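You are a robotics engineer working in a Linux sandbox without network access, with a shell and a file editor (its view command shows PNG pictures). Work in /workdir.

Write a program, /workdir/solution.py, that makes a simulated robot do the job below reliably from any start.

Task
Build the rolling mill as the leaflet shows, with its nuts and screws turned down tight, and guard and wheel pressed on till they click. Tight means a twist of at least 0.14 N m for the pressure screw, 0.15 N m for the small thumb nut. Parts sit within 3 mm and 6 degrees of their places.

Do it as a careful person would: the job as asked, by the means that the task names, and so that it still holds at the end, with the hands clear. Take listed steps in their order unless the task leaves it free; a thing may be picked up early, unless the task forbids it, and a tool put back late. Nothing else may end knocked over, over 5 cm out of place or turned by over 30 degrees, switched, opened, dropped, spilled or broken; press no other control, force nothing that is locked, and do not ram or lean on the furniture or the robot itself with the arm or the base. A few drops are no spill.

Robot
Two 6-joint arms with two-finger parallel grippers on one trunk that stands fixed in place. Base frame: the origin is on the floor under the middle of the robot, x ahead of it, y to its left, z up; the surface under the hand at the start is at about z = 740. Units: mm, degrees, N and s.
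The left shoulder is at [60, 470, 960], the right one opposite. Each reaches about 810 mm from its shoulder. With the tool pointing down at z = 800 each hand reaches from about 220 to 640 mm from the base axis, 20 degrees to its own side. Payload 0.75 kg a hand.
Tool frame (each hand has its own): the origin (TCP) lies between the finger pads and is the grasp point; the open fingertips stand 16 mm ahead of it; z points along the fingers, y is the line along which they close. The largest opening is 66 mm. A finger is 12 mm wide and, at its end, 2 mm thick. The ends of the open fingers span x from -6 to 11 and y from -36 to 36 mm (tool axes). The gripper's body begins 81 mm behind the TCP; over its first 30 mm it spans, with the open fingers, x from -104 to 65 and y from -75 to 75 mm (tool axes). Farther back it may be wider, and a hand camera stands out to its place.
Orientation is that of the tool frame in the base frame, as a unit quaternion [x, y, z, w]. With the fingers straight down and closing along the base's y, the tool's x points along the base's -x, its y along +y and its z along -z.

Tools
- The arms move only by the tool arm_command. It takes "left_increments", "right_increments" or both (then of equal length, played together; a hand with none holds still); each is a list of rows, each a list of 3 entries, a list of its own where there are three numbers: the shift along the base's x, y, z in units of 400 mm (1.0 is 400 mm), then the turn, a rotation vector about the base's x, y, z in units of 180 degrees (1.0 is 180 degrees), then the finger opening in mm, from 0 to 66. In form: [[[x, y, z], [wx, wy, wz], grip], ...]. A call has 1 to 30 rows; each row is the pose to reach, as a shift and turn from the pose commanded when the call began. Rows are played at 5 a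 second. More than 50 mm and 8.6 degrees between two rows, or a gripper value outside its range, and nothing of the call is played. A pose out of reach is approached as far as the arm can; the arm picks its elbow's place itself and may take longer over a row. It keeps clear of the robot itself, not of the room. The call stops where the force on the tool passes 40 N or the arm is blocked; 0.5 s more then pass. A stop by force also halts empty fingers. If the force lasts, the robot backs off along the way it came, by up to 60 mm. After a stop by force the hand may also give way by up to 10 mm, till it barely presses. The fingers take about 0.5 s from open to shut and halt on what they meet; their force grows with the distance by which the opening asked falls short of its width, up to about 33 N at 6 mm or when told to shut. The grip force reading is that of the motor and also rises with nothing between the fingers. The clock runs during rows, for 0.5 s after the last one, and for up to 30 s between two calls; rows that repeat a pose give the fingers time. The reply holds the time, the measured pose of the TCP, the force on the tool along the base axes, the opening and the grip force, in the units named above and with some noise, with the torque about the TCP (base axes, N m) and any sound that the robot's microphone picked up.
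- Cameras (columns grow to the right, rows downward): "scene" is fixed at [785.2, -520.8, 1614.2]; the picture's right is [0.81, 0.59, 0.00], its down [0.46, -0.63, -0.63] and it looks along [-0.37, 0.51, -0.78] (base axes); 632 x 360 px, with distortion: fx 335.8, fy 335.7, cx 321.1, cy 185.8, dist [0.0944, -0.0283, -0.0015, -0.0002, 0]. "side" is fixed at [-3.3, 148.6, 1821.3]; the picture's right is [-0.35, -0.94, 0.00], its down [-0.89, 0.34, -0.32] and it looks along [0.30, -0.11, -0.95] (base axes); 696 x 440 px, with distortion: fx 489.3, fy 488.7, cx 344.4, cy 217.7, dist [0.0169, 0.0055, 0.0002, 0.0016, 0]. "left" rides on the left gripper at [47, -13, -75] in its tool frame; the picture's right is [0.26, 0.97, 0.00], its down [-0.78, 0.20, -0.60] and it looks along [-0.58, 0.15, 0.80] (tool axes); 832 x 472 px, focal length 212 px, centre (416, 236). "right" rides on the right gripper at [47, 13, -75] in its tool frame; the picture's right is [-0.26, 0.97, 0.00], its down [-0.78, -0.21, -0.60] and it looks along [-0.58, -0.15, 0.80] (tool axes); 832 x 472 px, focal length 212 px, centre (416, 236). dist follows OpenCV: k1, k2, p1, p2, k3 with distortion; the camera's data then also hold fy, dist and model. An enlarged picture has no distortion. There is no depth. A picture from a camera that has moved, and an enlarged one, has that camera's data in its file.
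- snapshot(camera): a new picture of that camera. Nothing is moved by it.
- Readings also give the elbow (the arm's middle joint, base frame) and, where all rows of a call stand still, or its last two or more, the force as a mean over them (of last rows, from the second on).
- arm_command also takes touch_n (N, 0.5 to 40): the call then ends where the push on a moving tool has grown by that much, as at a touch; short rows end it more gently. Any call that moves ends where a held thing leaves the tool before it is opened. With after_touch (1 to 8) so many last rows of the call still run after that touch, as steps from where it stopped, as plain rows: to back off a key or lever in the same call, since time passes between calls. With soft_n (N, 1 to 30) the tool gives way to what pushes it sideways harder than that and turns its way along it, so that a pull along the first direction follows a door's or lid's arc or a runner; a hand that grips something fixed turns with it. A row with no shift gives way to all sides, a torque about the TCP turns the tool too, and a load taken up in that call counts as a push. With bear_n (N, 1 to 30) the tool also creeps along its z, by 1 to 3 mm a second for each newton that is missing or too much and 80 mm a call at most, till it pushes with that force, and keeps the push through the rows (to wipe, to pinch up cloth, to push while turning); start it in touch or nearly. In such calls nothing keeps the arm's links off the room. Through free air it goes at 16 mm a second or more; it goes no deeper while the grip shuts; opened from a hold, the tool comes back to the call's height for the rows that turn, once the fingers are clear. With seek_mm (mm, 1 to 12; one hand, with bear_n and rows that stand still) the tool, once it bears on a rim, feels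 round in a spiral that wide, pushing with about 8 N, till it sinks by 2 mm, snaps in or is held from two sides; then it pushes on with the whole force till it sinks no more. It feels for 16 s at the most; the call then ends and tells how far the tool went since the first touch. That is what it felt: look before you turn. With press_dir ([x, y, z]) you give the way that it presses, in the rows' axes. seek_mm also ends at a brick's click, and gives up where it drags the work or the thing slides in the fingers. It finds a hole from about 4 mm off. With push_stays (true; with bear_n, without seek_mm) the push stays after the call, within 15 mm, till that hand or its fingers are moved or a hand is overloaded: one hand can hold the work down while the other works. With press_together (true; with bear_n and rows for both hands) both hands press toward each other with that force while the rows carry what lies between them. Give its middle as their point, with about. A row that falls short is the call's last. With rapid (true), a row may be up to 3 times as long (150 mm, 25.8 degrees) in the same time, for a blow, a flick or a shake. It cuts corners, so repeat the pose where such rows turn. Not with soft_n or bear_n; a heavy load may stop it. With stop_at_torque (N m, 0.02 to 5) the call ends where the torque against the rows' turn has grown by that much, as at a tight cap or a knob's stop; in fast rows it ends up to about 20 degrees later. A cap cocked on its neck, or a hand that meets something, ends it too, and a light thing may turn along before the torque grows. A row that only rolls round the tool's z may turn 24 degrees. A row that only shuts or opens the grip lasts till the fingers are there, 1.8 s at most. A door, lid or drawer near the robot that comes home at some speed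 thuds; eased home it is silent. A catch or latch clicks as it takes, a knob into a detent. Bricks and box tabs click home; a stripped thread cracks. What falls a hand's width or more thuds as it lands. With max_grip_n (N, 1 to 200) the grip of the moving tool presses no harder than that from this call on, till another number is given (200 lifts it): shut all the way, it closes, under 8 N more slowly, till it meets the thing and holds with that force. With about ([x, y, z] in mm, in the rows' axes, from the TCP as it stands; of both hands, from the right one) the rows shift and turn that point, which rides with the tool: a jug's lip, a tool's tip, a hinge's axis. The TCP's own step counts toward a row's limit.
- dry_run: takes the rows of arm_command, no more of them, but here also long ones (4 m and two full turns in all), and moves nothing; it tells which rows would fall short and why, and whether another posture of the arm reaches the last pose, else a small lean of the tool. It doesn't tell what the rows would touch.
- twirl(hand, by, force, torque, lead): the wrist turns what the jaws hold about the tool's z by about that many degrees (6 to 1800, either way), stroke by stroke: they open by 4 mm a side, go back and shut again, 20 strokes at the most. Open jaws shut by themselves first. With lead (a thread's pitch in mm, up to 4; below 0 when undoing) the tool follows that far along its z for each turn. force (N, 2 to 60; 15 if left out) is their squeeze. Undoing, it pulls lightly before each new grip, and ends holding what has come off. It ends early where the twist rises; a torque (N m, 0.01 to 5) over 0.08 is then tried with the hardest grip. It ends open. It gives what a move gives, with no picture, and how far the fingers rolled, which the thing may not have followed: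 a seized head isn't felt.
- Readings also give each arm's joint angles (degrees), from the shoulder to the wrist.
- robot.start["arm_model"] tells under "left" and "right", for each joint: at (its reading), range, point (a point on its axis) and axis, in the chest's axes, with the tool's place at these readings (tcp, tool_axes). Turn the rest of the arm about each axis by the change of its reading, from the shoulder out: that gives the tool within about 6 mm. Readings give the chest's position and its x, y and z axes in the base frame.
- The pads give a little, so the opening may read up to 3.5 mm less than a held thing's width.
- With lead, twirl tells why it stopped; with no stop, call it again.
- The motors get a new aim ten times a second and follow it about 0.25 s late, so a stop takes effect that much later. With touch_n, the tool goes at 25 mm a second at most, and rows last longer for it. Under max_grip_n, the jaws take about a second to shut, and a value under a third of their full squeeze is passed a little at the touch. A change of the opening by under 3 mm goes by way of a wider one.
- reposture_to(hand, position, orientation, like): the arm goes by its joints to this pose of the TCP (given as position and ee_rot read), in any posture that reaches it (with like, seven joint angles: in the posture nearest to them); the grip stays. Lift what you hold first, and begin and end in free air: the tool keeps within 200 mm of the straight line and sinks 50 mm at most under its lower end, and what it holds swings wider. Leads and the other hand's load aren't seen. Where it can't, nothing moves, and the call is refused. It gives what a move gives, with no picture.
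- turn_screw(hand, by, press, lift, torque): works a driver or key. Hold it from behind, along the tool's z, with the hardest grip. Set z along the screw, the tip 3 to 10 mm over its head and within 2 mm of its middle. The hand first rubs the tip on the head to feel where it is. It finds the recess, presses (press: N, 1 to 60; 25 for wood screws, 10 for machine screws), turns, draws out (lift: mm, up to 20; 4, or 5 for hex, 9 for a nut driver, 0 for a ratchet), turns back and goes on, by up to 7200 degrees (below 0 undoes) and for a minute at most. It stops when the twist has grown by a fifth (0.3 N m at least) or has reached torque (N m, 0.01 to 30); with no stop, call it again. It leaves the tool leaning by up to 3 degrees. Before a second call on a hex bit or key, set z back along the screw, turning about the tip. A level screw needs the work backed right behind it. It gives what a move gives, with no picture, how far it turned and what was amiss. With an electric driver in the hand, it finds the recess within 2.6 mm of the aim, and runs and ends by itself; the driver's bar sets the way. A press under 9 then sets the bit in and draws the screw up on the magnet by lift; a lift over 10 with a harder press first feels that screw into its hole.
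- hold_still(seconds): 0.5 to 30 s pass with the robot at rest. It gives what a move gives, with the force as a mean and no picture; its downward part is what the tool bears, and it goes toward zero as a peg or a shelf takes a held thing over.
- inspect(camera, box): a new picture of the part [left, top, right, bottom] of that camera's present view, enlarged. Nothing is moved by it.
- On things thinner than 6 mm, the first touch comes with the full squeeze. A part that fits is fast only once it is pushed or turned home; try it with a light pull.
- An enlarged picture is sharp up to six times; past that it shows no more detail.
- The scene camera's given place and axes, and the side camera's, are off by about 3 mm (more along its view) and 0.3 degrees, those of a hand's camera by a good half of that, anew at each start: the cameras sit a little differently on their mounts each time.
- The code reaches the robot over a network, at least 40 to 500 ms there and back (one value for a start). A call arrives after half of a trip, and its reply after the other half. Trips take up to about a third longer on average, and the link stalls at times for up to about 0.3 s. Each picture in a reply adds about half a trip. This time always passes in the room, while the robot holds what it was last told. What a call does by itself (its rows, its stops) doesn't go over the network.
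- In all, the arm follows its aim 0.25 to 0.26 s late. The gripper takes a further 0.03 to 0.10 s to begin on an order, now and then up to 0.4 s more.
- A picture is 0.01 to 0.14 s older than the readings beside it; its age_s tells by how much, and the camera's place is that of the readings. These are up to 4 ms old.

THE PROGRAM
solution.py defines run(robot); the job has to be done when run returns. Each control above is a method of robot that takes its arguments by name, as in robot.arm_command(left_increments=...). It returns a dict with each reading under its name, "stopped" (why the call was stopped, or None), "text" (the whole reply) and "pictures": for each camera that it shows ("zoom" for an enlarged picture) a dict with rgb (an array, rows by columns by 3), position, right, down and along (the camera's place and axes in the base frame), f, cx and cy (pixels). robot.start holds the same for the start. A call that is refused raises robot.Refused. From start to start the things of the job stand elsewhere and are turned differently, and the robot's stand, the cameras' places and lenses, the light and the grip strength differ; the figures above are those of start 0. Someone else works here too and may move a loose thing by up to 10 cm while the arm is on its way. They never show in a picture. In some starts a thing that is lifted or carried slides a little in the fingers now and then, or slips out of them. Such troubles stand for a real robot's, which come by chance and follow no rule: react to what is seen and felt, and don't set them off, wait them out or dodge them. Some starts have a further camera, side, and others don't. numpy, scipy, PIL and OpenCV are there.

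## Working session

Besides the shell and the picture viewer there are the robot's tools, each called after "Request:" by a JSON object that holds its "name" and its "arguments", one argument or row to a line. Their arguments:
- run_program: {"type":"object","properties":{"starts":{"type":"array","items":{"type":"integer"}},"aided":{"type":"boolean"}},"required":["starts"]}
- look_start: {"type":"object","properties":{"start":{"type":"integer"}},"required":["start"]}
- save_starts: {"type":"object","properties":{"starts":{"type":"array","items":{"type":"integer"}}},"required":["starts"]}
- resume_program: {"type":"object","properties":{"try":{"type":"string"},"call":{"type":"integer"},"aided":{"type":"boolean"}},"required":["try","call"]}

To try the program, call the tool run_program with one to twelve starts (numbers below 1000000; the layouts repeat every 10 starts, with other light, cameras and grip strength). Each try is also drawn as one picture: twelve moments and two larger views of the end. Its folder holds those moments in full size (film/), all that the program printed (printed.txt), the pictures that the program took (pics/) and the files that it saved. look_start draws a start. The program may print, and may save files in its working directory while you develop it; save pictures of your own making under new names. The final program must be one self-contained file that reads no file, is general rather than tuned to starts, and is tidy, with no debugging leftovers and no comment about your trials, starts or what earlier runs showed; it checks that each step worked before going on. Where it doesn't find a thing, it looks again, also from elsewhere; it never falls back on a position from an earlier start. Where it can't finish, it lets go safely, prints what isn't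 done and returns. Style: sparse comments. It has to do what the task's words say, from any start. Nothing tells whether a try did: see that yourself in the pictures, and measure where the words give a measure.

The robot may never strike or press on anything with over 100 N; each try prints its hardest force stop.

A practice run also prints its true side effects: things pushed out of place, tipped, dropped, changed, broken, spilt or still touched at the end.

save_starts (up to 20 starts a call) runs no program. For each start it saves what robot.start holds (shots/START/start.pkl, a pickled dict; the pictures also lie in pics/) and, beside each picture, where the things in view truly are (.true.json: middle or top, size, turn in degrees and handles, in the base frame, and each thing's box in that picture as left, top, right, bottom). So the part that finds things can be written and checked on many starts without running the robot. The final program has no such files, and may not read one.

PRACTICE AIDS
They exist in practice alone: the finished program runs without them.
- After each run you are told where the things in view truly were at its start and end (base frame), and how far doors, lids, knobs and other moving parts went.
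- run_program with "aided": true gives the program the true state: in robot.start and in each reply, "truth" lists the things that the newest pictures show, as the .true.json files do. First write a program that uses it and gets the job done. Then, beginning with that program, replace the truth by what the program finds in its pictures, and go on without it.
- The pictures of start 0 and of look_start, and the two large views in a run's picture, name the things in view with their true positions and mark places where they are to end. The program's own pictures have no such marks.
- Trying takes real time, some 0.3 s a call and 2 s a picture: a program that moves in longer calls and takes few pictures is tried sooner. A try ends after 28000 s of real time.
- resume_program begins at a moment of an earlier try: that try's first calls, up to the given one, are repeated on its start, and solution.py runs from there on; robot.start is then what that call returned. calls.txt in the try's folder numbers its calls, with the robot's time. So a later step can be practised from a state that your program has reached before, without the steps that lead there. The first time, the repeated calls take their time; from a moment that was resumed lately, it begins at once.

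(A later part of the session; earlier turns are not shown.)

```bash
cd /workdir && grep -h "^gauge" runs/036_start3[019]/log.txt | sed 's/  */ /g; s/\[ /[/g; s/ \]/]/g; s/gauge //; s/ bearing//; s/0\.\([0-9]\)/.\1/g' | cut -c1-120 | head -64
```

```text
half [.64 .64 .64 .45 .47 .5 .5] .62 [.46 1.35 .19 .01 0. -1.28] ray 15.62
half [.61 .61 .61 .61 .61 .61 .62] .83 [-.6 .86 .46 -.01 0. .16] ray 4.21
long roller [.57 .57 .48 .42 .35] .81 [.01 2.84 -.11 -.69 0. -4.74] ray 13.86
double [.85 .85 .85 .85 .85 .85 .57] .81 [.98 -.29 .2 .03 -0. 1.01] ray 4.32
double [.9 .89 .9 .9 .9 .43 .44] .78 [-1.38 1.61 -.1 -0. 0. .41] ray 5.96
short roller [.65 .65 .63 .63 .42] .95 [-.04 .84 -.41 -.51 0. .06] ray 13.92
half [.88 .88 .88 .88 .88 .47 .47] .79 [1.94 -.24 -.11 .01 -0. -3.14] ray 4.99
half [.6 .6 .6 .6 .6 .59 .59] 1.00 [.65 -.36 .23 0. -0. 15.07] ray 8.82
feed table [.87 .87 .61 .56 .49 .42 .4] 1.00 [-.6 .59 -.04 0. 0. -.49] ray 23.09
yoke [.46 .46 .28 .22 .21 .18 .21] .96 [-.7 .21 1.65 0. 0. -1.] ray 37.68
yoke [.5 .5 .5 .39 .35 .31 .31] .96 [.74 -.44 1.43 0. -0. .89] ray 24.90
nut [.29 .7 .69 .7 .7] 1.00 [-2.22 -4.13 .14 -0. 0. 9.24] ray 22.09
nut [.74 .74 .74 .39 .38] 1.00 [-.52 -.28 .07 0. 0. .59] ray 2.30
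nut [.69 .69 .69 .69 .69] 1.00 [-1.89 2.47 -.03 0. 0. 7.41] ray 21.16
nut [.54 .54 .53 .54 .34] 1.00 [-.86 3.86 -0. 0. 0. 4.85] ray 21.23
nut [.73 .73 .73 .37 .35] 1.00 [-.93 -3.07 -.1 -0. 0. .92] ray 2.52
nut [.71 .71 .71 .71 .45] 1.00 [-.22 .56 .25 0. -0. 5.61] ray 2.93
nut [.61 .61 .6 .41 .39] 1.00 [.93 2.99 -.01 0. -0. 2.65] ray 21.84
pressure screw [.34 .84 .84 .84 .84 .3 .32] .96 [-.14 1.17 -.08 0. -0. 7.97] ray 16.01
pressure screw [.82 .82 .82 .28 .3 .3 .18] .96 [2.03 .98 .09 0. -0. -.14] ray 15.76
pressure screw [.31 .7 .7 .7 .7 .43 .25] .96 [-4.81 2.59 .15 0. 0. 9.67] ray 14.14
pressure screw [.73 .73 .73 .62 .3 .32 .32] .90 [-1.67 4.87 .06 0. 0. 4.31] ray 16.06
wheel [.41 .24 .17 .18 .15] .94 [.49 -1.41 .03 -.31 -0. -0.] ray 42.86
wheel [.42 .23 .24 .24 .18] .99 [.16 -1.93 .07 -1.48 0. 0.] ray 39.80
wheel [.44 .24 .25 .25 .19] .99 [-.32 -1.86 -.21 -1.52 0. 0.] ray 39.57
wheel [.43 .22 .24 .25 .18] 1.00 [-.41 -1.73 -.36 -1.41 0. -0.] ray 4.21
wheel [.37 .24 .18 .17 .14] .90 [.09 1.81 -.07 -1.98 0. -0.] ray 44.13
half [.78 .78 .56 .56 .55 .55 .47] .55 [-1.24 .35 .04 .02 0. .33] ray 22.85
half [.54 .55 .4 .4 .4 .4 .37] .56 [1.34 -3.91 -.07 -.01 -0. -1.34] ray 2.19
long roller [.66 .64 .58 .58 .42] 1.00 [-.03 2.54 .57 1.25 0. 1.98] ray 16.10
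double [.81 .81 .45 .45 .43 .43 .42] .63 [-.55 1.39 .24 .01 0. .46] ray 26.87
double [.8 .67 .67 .55 .51 .52 .44] .50 [.07 .07 -.25 -.02 -0. 0.] ray 42.18
short roller [.64 .64 .64 .64 .32] .94 [.02 -.88 -.1 .22 -0. 2.4] ray 22.64
half [.64 .65 .65 .64 .64 .65 .33] .83 [-4.05 3.76 -.55 0. .01 -2.12] ray 4.50
half [.72 .72 .72 .71 .64 .5 .49] .82 [-3.97 -.91 -.13 0. .01 -1.58] ray 7.67
feed table [.73 .73 .73 .48 .47 .48 .3] .72 [-.48 .12 .35 0. -0. .18] ray 12.96
feed table [.9 .9 .9 .9 .57 .56 .56] 1.00 [-.46 -1.21 .24 -0. 0. -0.] ray 3.43
yoke [.76 .76 .76 .76 .76 .49 .37] .98 [.17 -1.37 -.05 -.01 0. 1.94] ray 11.28
nut [.66 .66 .66 .66 .27] 1.00 [1.33 -1.9 -.05 -0. 0. 5.24] ray 22.42
nut [.68 .68 .38 .32 .31] 1.00 [-.52 -2.68 -.12 0. 0. .63] ray 21.79
nut [.69 .69 .69 .69 .36] 1.00 [.9 -1.39 -.03 -0. -0. 5.71] ray 22.98
nut [.71 .71 .71 .39 .38] 1.00 [-.62 -2.28 -.09 -0. 0. 1.28] ray 22.10
nut [.73 .73 .48 .49 .49] 1.00 [-1.86 -1.49 -.04 -0. 0. .4] ray 2.85
pressure screw [.84 .84 .84 .84 .84 .28 .29] .93 [1.72 .85 -.13 -0. -0. 7.38] ray 16.15
pressure screw [.82 .82 .82 .34 .38 .37 .37] .94 [1.16 .11 .13 0. 0. .71] ray 16.36
pressure screw [.76 .76 .76 .39 .4 .26 .18] 1.00 [-1.71 .27 .04 0. 0. .07] ray 13.59
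pressure screw [.23 .23 .22 .19 .18 .18 .19] 1.00 [1.1 2.03 -.01 0. -0. 4.8] ray 14.06
pressure screw [.23 .25 .2 .18 .17 .19 .23] 1.00 [2.59 2.35 -.16 0. -0. 5.] ray 14.52
pressure screw [.24 .25 .21 .21 .19 .18 .17] 1.00 [3.35 1.57 -.12 0. -0. 4.42] ray 13.96
pressure screw [.23 .25 .23 .22 .18 .19 .17] 1.00 [2.55 1.06 .02 0. -0. 3.14] ray 13.81
wheel [.31 .19 .17 .18 .13] .94 [.08 1.34 2.44 -.32 0. 0.] ray 44.02
wheel [.4 .22 .22 .22 .14] .99 [.44 -.66 2.68 -1.77 0. 0.] ray 4.15
wheel [.27 .29 .28 .18 .21] .80 [.14 .68 -1.16 3.71 -0. 0.] ray 31.04
wheel [.34 .2 .17 .17 .14] .91 [.52 1.31 2.22 -.34 .01 -0.] ray 44.52
wheel [.34 .19 .16 .17 .13] .94 [.41 1.22 2.73 -.49 .01 -0.] ray 44.39
half [.88 .71 .66 .49 .49 .35 .31] .41 [-1.11 -.25 .11 -0. 0. -.32] ray 38.47
half [.91 .75 .71 .59 .54 .5 .38] .43 [.88 -.53 .34 -.01 -0. .31] ray 44.22
long roller [.71 .7 .45 .45 .37] .55 [-.06 -.84 -.49 -.01 -0. .55] ray 3.09
double [.77 .77 .77 .77 .77 .77 .52] .78 [1.06 -1.03 -.14 .01 -0. 1.15] ray 3.92
double [.8 .8 .8 .43 .43 .43 .43] .67 [.52 -1.2 .23 -0. 0. -.05] ray 21.22
short roller [.59 .59 .59 .4 .35] .91 [.04 2.21 -.43 -.2 0. -.5] ray 15.53
half [.72 .72 .72 .72 .72 .32 .33] .85 [-1.87 -3.08 .34 -.01 -0. 5.1] ray 17.98
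half [.85 .85 .67 .6 .5 .42 .43] .75 [.87 -.53 -.15 -0. -0. -.99] ray 21.79
feed table [.83 .83 .49 .48 .38 .37 .35] 1.00 [-.14 .8 -0. 0. -0. -.05] ray 27.97
```

```bash
cd /workdir; ls; wc -l src/*.py mains/*.py
```

```text
build.py
mains
old
pics
runs
shots
solution.py
src
start0
tools
    94 src/00_head.py
    96 src/10_shape.py
   177 src/12_models.py
    81 src/14_kinds.py
   259 src/20_vision.py
    91 src/25_finding.py
   265 src/30_arm.py
    63 src/35_terrain.py
   148 src/40_scene.py
   214 src/42_survey.py
   172 src/50_plan.py
    89 src/55_haul.py
   405 src/60_work.py
    58 src/dev.py
    14 mains/m1.py
    39 mains/m2.py
    29 mains/m3.py
    23 mains/m4.py
    16 mains/m5.py
    18 mains/m6.py
     9 mains/r.py
    12 mains/sv.py
    21 mains/t1.py
    25 mains/t2.py
    21 mains/t3.py
  2439 total
```

```bash
cd /workdir; cat src/60_work.py
```

```text
# ---------------------------------------------------------------- handling

class Load:
    """A part in a hand; hold is its pose in the tool's axes."""

    def __init__(self, arm, part, hold, width):
        self.arm, self.part, self.hold, self.width = arm, part, hold, width
        self.kind, self.shape = part.kind, part.kind.shape

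    @property
    def pose(self):
        return self.arm.pose @ self.hold

    @property
    def points(self):
        return apply(self.hold, self.shape.corners)

    @property
    def held(self):
        return -5 < self.arm.gap - self.width < 2.5

    def check(self):
        if not self.held:
            raise Trouble(f'the {self.kind.name} is not in the fingers')

    def measure(self, others):
        """Finds how the part really sits between the pads: it may have slid or swung there."""
        self.check()
        view = self.arm.close_up(self.shape, self.pose, 7)
        axes = np.kron(np.eye(2), view.tool[:3, :3])
        prior = axes @ np.diag(np.array([0.7, 4, 0.7, 3, 1, 2.5]) ** -2) @ axes.T
        fit = Fit(self.shape, self.pose, [view], 4, others, prior)
        if fit.score < 0.85 * self.kind.clearest:
            for slant, (x, z) in itertools.product((0, 9, -9, 20, -20), ((0, 0), (0, 6), (6, 2), (-6, 2))):
                rival = Fit(self.shape, view.tool @ shift(x, 0, z) @ turn(Y, slant) @ self.hold, [view], 5, others, prior)
                fit = rival if rival.score > fit.score + 0.04 and rival.seen > 0.8 * fit.seen else fit
        log('  held', self.kind.name, fit.score, fit.seen, step_between(self.hold, inv(view.tool) @ fit.pose, self.shape.centre), self.arm.gap)  # DEV
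        show(view, [(self.shape, fit.pose)], others)  # DEV
        self.hold = inv(view.tool) @ fit.pose


class Fitter:
    def __init__(self, robot):
        self.robot, self.scene = robot, Scene(robot)
        self.planner, self.load = Planner(self.scene), None
        self.fitted, self.clicked = {}, False
        _F.append(self)  # DEV

    def standoff(self, arm, tool, terrain, distance=45):
        """A pose behind the given one from which the open hand can look at the work."""
        for rise in range(0, 100, 10):
            T = arm.raised(tool @ shift(0, 0, -distance), tool[2, 3] - distance * tool[2, 2] + rise)
            if terrain.room(T, hand_points(OPEN), 10) > 8:
                break
        return T

    def pick(self, arm, part, onward):
        """Grasps and lifts a part, by the grasp that suits both where it lies and the onward costs."""
        scene, kind = self.scene, part.kind
        grasps, widths, poor = kind.grasps
        seen_from = None
        for _ in range(4):
            terrain, pose = scene.terrain([part]), scene.bedded(part)
            holds = pickings(arm, kind, pose, terrain)
            if seen_from is not None:
                near = pickings(arm, kind, pose, terrain, near=seen_from)
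                holds = near if (near.cost + poor + onward).min() < (holds.cost + poor + onward).min() + 2.5 else holds
            k = (holds.cost + poor + onward).argmin()
            if (holds.cost + onward)[k] == np.inf:
                raise Trouble(f'there is no grasp for the {kind.name}')
            tool = part.pose @ inv(pose) @ holds.tool[k]
            if seen_from is not None and near is holds:
                break
            scene.travel(arm, self.standoff(arm, tool, scene.terrain()), opening=OPEN, rest=3)
            if not scene.examine(arm, part):
                scene.lose(part)
                raise Trouble(f'the {kind.name} is not where it was')
            scene.review(arm, part)
            seen_from = tool
        log('pick', arm.name, kind.name, part.middle, 'cost', holds.cost[k], poor[k], onward[k], 'tilt', angle(tool[:3, 2], -Z), 'open', holds.opening[k], widths[k], 'askew', holds.askew)  # DEV
        way = tool[:3, 2]
        depth = 16 - apply(inv(tool) @ part.pose, kind.shape.corners)[:, 2].min()
        arm.grip = holds.opening[k]
        arm.line(shift(-way * (min(depth, 22) + 12)) @ tool, 10, rest=2)
        if not arm.creep(tool, way, (0, 0, 10), 7):
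            raise Trouble(f'the hand met something by the {kind.name}')
        load = Load(arm, part, inv(arm.pose) @ about(tool[:3, 3], turn(Z, holds.askew)) @ part.pose, widths[k])
        load.hold = shift(0, -(inv(arm.pose) @ tool)[1, 3], 0) @ load.hold
        arm.jaws(0)
        log('  gap', arm.gap, arm.force)  # DEV
        if not load.held:
            self.let_go(arm, holds.opening[k])
            raise Trouble(f'the fingers have missed the {kind.name}')
        self.load = load
        arm.line(shift(0, 0, 40) @ arm.goal, 10)
        load.check()
        return load

    def let_go(self, arm, opening, back=35, way=None):
        arm.jaws(opening)
        self.load = None
        arm.line(shift(-back * (arm.goal[:3, 2] if way is None else way)) @ arm.goal, 9, rest=2)

    def set_down(self, load, pose):
        arm, part, scene = load.arm, load.part, self.scene
        terrain = scene.terrain([part])
        for height in (22, 14):
            holds = Holds(arm, load.kind, pose, terrain, load=load)
            if holds.cost[0] == np.inf:
                raise Trouble(f'the {load.kind.name} cannot be put down as it is held')
            if height > 20:
                scene.travel(arm, shift(0, 0, height) @ holds.tool[0], load.points, terrain, rest=3)
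                load.measure(scene.things([part], boards=False))
        arm.line(shift(0, 0, height) @ holds.tool[0], 8, rest=1)
        if arm.creep(shift(0, 0, 3) @ holds.tool[0], -Z, load.hold[:3, 3], 6):
            arm.line(shift(0, 0, -6) @ arm.goal, 3, rest=1)
        log('set down', load.kind.name, step_between(holds.tool[0], arm.pose), arm.force)  # DEV
        if arm.pose[2, 3] > holds.tool[0, 2, 3] + 7:
            raise Trouble(f'something is in the way of putting the {load.kind.name} down')
        load.check()
        part.pose = load.pose
        self.let_go(arm, holds.opening[0])
        arm.jaws(OPEN)
        if not scene.examine(arm, part, 8):
            scene.lose(part)
            scene.track()

    def hover(self, load, seat):
        """Carries a part to just short of its seat; the seat's twin that it takes, and how it is let go."""
        arm, scene = load.arm, self.scene
        terrain = scene.terrain([load.part])
        for _ in range(3):
            holds, before = self.planner.at_seat(arm, seat, terrain, load=load), load.hold
            if holds.cost[0] == np.inf:
                break
            T = scene.frame @ seat.short(seat.travel + 18) @ holds.twin[0] @ inv(load.hold)
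            scene.travel(arm, T, load.points, terrain, rest=3)
            load.measure(scene.things([load.part], boards=False))
            if norm(step_between(before, load.hold, load.shape.centre)) < 6:
                return holds.twin[0], holds.opening[0], holds.early[0]
        raise Trouble(f'the {load.kind.name} cannot be fitted as it is held')

    def aim(self, load, seat, twin):
        """Measures part and frame in one camera; the tool's pose with the part seated, and the way in."""
        scene, arm = self.scene, load.arm
        load.part.pose = load.pose
        fit = scene.sight_frame(arm, apply(seat.short(seat.entry - 5), load.shape.centre * (1, 1, 0) + grid(28, 40, 12, 99)))
        if fit.score < 0.35:
            raise Trouble('the frame is not where it was')
        return fit.pose @ seat.pose @ twin @ inv(load.hold), fit.pose[:3, :3] @ seat.way

    def engage(self, load, seat, twin, depth):
        """Brings the part to its seat's mouth and in by depth; tries again where it lands on the rim."""
        arm = load.arm
        before = None  # DEV
        for _ in range(5):
            tool, way = self.aim(load, seat, twin)
            if arm.creep(shift(-way * (seat.entry + 2)) @ tool, way, load.hold[:3, 3]):
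                before = step_between(tool, arm.pose, load.hold[:3, 3])  # DEV
                arm.line(shift(way * (depth + 2)) @ arm.goal, 3, rest=1)
            left = (tool[:3, 3] - arm.pose[:3, 3]) @ way
            log('  engage', seat.kind.name, 'before', before, 'in', seat.entry - left, 'of', depth, step_between(tool, arm.pose, load.hold[:3, 3]), arm.force)  # DEV
            if seat.entry - left > depth - 4:
                return tool, way
            arm.line(shift(-way * (max(left, seat.entry) + 14)) @ tool, 6, rest=3)
            load.measure(self.scene.things([load.part], boards=False))
        raise Trouble(f'the {seat.kind.name} does not go in')

    def insert(self, load, seat):
        """Puts a part into its seat, or onto its thread, and lets go of it."""
        arm, part, kind = load.arm, load.part, seat.kind
        twin, opening, early = self.hover(load, seat)
        arm.clicked = False
        tool, way = self.engage(load, seat, twin, 5 if kind in THREADED else min(9, seat.entry - early))
        if kind in THREADED:
            stroke = np.linspace(0, SPIN - arm.sign * arm.want[5], 16)[1:]
            axis = (tool @ load.hold)[:3, 3]
            arm.play(arm.joints(shift(np.outer(stroke / 360, way)) @ about(axis, turn(way, stroke)) @ arm.goal), rest=1)
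        else:
            arm.line(shift(way * (-early or 2)) @ tool, 6, rest=2)
        if kind in (GUARD, WHEEL):
            arm.press(way, 16 if kind is GUARD else 4)
            arm.line(tool, 6)
        short = step_between(load.pose, tool @ load.hold)[3:] @ way
        log('  in', kind.name, 'early', early, 'short', short, step_between(tool, arm.pose, load.hold[:3, 3]), arm.force, arm.clicked)  # DEV
        load.check()
        if short > (seat.entry - 1.5 if kind in THREADED else early + 7) or kind is GUARD and not arm.clicked:
            arm.line(shift(-way * (seat.entry + 10)) @ tool, 6)
            raise Trouble(f'the {kind.name} does not go home')
        self.let_go(arm, opening, 25 if kind in THREADED else np.clip(seat.travel + 20, 45, 80), None if kind is WHEEL else way)
        part.seat, part.quality, self.fitted[seat] = seat.pose @ twin, 2, part
        arm.jaws(OPEN)
        self.clicked = arm.clicked
        if kind not in (*THREADED, WHEEL, GUARD):
            self.check_home(arm, seat)

    def gauge(self, arm, seat):
        """The frame's pose in this hand's camera, and how far the part of a seat stands proud of it."""
        scene, part, shape = self.scene, self.fitted[seat], seat.kind.shape
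        frame = scene.sight_frame(arm, apply(part.seat, shape.centre + grid(30, 40, 20, 99))).pose
        others = [(FRAME, frame)] + [(p.kind.shape, frame @ p.seat) for p in self.fitted.values() if p is not part]
        view = arm.close_up(shape, frame @ shift(-6 * seat.way) @ part.seat, 14)
        loose = abs(seat.way) + X * (seat.kind in (LONG, SHORT))
        axes = np.kron(np.eye(2), frame[:3, :3])
        prior = axes @ np.diag(np.r_[0.3, 0.3, 0.3, 3000 * (1 - loose)]) @ axes.T
        fits = [Fit(shape, frame @ shift(-rise * seat.way) @ part.seat, [view], 3.5, others, prior)
                for rise in np.arange(0, min(seat.entry, 20) + 5, 4)]
        fit = max(fits, key=lambda fit: fit.score)
        step = step_between(part.seat, inv(frame) @ fit.pose, shape.centre)
        show(view, [(shape, fit.pose)], others)  # DEV
        log('gauge', seat.kind.name, np.array([f.score for f in fits]), fit.seen, step, 'ray', angle(fit.pose[:3, 3] - view.pose[:3, 3], -Z))  # DEV
        part.pose = fit.pose
        if fit.score < 0.4 * seat.kind.clearest:
            self.unseat(arm, seat)
        return frame, -step[3:] @ seat.way

    def check_home(self, arm, seat):
        if self.gauge(arm, seat)[1] > 4.5:
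            self.unseat(arm, seat)

    def unseat(self, arm, seat):
        """A part that has not stayed in its seat counts as loose again."""
        log('UNSEAT', seat.kind.name); return  # DEV
        part = self.fitted.pop(seat)
        part.seat, part.quality = None, 0.6
        if not self.scene.examine(arm, part, least=0.45):
            self.scene.lose(part)
        raise Trouble(f'the {seat.kind.name} is not in its place')

    def wind_down(self, seat):
        """Turns a nut or screw on its thread with the wrist, grip after grip, till it is tight."""
        scene, part, (_, width, (knob,)) = self.scene, self.fitted[seat], seat.kind.pinches[0]
        grip, opening = shift(knob) @ DOWN @ shift(0, 0, -10), width + 11
        above = scene.frame @ seat.short(seat.entry + 20)
        tools = above @ grip @ turn(Z, SPINS)
        arm = min(scene.arms, key=lambda arm: arm.strain(tools, 0).min() + (arm is not scene.busy))
        grip = grip @ turn(Z, SPINS[abs(arm.joints(tools)[:, 5] - arm.want[5]).argmin()])
        scene.travel(arm, above @ grip, opening=opening + 10, rest=3)
        frame, height = self.gauge(arm, seat)
        tool, snug, arm.grip = frame @ seat.pose @ grip, False, opening
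        def say(what): log('  ', what, arm.reply['clock'], 'q7', arm.q[5], 'gap', arm.gap, 'F', arm.force, 'T', arm.torque[2], 'off', step_between(tool, arm.pose)[3:], 'lag', (arm.want - arm.q)[5])  # DEV
        arm.creep(shift(0, 0, height) @ tool, -Z, (0, 0, 10), 9)
        for _ in range(int(height) + 7):
            arm.roll(-SPIN, shift(0, 0, height) @ tool)
            arm.jaws(0)
            if not Load(arm, part, None, width).held:
                break
            if snug and self.tighten(arm):
                self.let_go(arm, opening, 35)
                arm.jaws(OPEN)
                if self.gauge(arm, seat)[1] > 4.5:
                    raise Trouble(f'the {seat.kind.name} has jammed on its way down')
                return
            height = max(height - 1.1, 0)
            snug = not arm.roll(SPIN, shift(0, 0, height) @ tool, stop_at_torque=0.1)
            say(f'stroke {height:.1f}')  # DEV
            arm.jaws(opening)
            arm.settle()
        self.let_go(arm, opening, 40)
        raise Trouble(f'the {seat.kind.name} does not get tight')

    def tighten(self, arm):
        """Turns on slowly, for a quarter turn at most; True once the twist is well over that asked for."""
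        twists, T = [], arm.goal
        for spin in np.arange(7, 92, 7) - SPIN:
            arm.roll(spin, T, 3, rest=2)
            twists.append(-arm.torque @ T[:3, 2])
            if len(twists) > 1 and min(twists[-2:]) > 0.2 and max(twists) > 0.24:
                break
        log('   twists', np.array(twists))  # DEV
        return max(twists) > 0.22

    def press_wheel(self, seat):
        """Presses on the hub with both fingertips."""
        scene = self.scene
        terrain, pushes = scene.terrain([p for p in scene.parts if p.kind in (WHEEL, LONG)]), seat.pose @ HUB_PUSHES
        tools, out = scene.frame @ pushes, shift(scene.frame[:3, 0] * 30)
        steep = np.where(terrain.room(tools, hand_points(HUB_GAP), 6) > 5, 5 * tools[:, 2, 2], np.inf)
        costs = [arm.strain(tools) + arm.strain(out @ tools) + steep
                 + (np.maximum(norm(arm.wrist(tools), axis=1) - 480, 0) / 40) ** 2 for arm in scene.arms]
        side, k = np.unravel_index(np.argmin(costs), (2, len(tools)))
        log('press wheel', side, k, np.min(costs, 1), tools[k][:3, 2])  # DEV
        if costs[side][k] == np.inf:
            raise Trouble('no hand gets at the hub of the wheel')
        arm = scene.arms[side]
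        scene.travel(arm, out @ tools[k], opening=HUB_GAP, rest=3)
        frame = scene.sight_frame(arm, grid((40, 95), 45, (20, 110), 99)).pose
        tool, way, arm.clicked = frame @ pushes[k], frame[:3, :3] @ seat.way, False
        arm.creep(shift(-way * 10) @ tool, way, (0, 0, 16))
        arm.line(tool, 3, rest=1)
        arm.press(way, 20)
        log('  pressed', step_between(tool, arm.pose), arm.force, arm.clicked)  # DEV
        arm.line(out @ tool, 8, rest=2)
        if not arm.clicked:
            self.gauge(arm, seat)
            raise Trouble('the wheel does not click')

    def fetch(self, seat):
        """Brings a part for the seat into a hand that can fit it."""
        scene, planner = self.scene, self.planner
        for _ in range(6):
            if all(part.seat is not None for part in scene.parts if part.kind is seat.kind):
                scene.seek([seat.kind])
            scene.weed()
            loose = [part for part in scene.parts if part.kind is seat.kind and part.seat is None]
            routes = [(*planner.route(part, seat), part) for part in loose]
            cost, arm, end, part = min(routes, key=lambda route: route[0], default=(np.inf,) * 4)
            if cost == np.inf:
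                raise Trouble(f'there is no way to bring a {seat.kind.name} to its place')
            terrain = scene.terrain([part])
            log('route', seat.kind.name, cost, arm.name, 'seat' if end is seat else end[:3, 3], arm.reply['clock'])  # DEV
            if end is seat:
                return self.pick(arm, part, planner.at_seat(arm, seat, terrain).cost)
            self.set_down(self.pick(arm, part, Holds(arm, part.kind, end, terrain).cost), end)
        raise Trouble(f'the {seat.kind.name} could not be brought to its place')

    def recover(self):
        """Gets the hand clear and empty after some trouble, and finds what has gone astray."""
        scene, load = self.scene, self.load
        if load and not load.held:
            load.part.pose = load.pose
            scene.lose(load.part)
            load = self.load = None
        if scene.busy:
            arm = scene.busy
            arm.line(arm.raised(arm.goal, min(arm.goal[2, 3] + 40, TABLE + 260)), 10, rest=3)
            arm.settle()
        if load:
            self.put_aside(load)
        scene.track()

    def put_aside(self, load):
        terrain = self.scene.terrain([load.part])
        stops = self.planner.stops(load.kind, terrain)
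        costs = [Holds(load.arm, load.kind, T, terrain, load=load).cost[0] + norm((T - load.pose)[:3, 3]) / 100 for T in stops]
        if min(costs, default=np.inf) == np.inf:
            raise Trouble(f'there is no place to put the {load.kind.name} down')
        self.set_down(load, stops[np.argmin(costs)])

    def persist(self, step, *details):
        """Does a step, anew each time that it goes wrong."""
        for attempt in range(5):
            try:
                if attempt:
                    self.recover()
                return step(*details)
            except Trouble as trouble:
                log('TROUBLE', trouble)  # DEV
                last = trouble
        raise last

    def fit(self, seat):
        if seat not in self.fitted:
            self.insert(self.fetch(seat), seat)
        if seat.kind in THREADED:
            self.wind_down(seat)
        elif seat.kind is WHEEL and not self.clicked:
            self.press_wheel(seat)

    def bring_frame_near(self):
        scene = self.scene
        for _ in range(5):
            haul = self.planner.haul()
            if haul is None:
                return
            for part in haul.in_way:
                seat = next(seat for step in STEPS for seat in step if seat.kind is part.kind)
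                cost, arm, end = self.planner.route(part, seat, haul)
                if cost == np.inf:
                    raise Trouble(f'the {part.kind.name} cannot be moved out of the way')
                self.set_down(self.pick(arm, part, Holds(arm, part.kind, end, scene.terrain([part])).cost), end)
            self.haul(haul)

    def haul(self, haul):
        """Both hands take a post and slide the frame along the table: it is too heavy for one."""
        scene = self.scene
        hands = sorted(zip(scene.arms, haul.grips), key=lambda hand: hand[0] is not scene.busy)
        for arm, grip in hands:
            scene.busy = arm
            scene.travel(arm, self.standoff(arm, scene.frame @ grip, scene.terrain()), opening=OPEN, rest=3)
            tool = scene.sight_frame(arm, grip[:3, 3] + grid(45, 45, 40, 99)).pose @ grip
            arm.grip = 44
            arm.line(tool @ shift(0, 0, -38), 10, rest=2)
            if not arm.creep(tool, tool[:3, 2], stride=11):
                raise Trouble('the hand met something by the frame')
            arm.jaws(0)
            log('  gap', arm.gap, arm.force)  # DEV
        frames = blend(scene.frame, haul.end, int(norm(step_between(scene.frame, haul.end) / [3, 3, 3, 5, 5, 5])) + 1)
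        paths = {arm: arm.joints(frames @ inv(scene.frame) @ arm.goal) for arm in scene.arms}
        for chunk in np.array_split(np.arange(len(frames)), len(frames) // 5 + 1):
            done = send({arm: arm.aims(paths[arm][chunk]) for arm in scene.arms})
            log('   haul', *[(step_between(arm.goal, arm.pose), arm.force, arm.gap) for arm in scene.arms])  # DEV
            if not done:
                break
        for arm in scene.arms:
            arm.relax()
        guess = levelled(arm.pose @ inv(haul.grips[1]))
        for arm, _ in hands:
            self.let_go(arm, 44, 45)
        scene.park(hands[0][0])
        scene.busy = arm
        arm.jaws(OPEN)
        scene.refind_frame(arm, [guess, haul.end])
```

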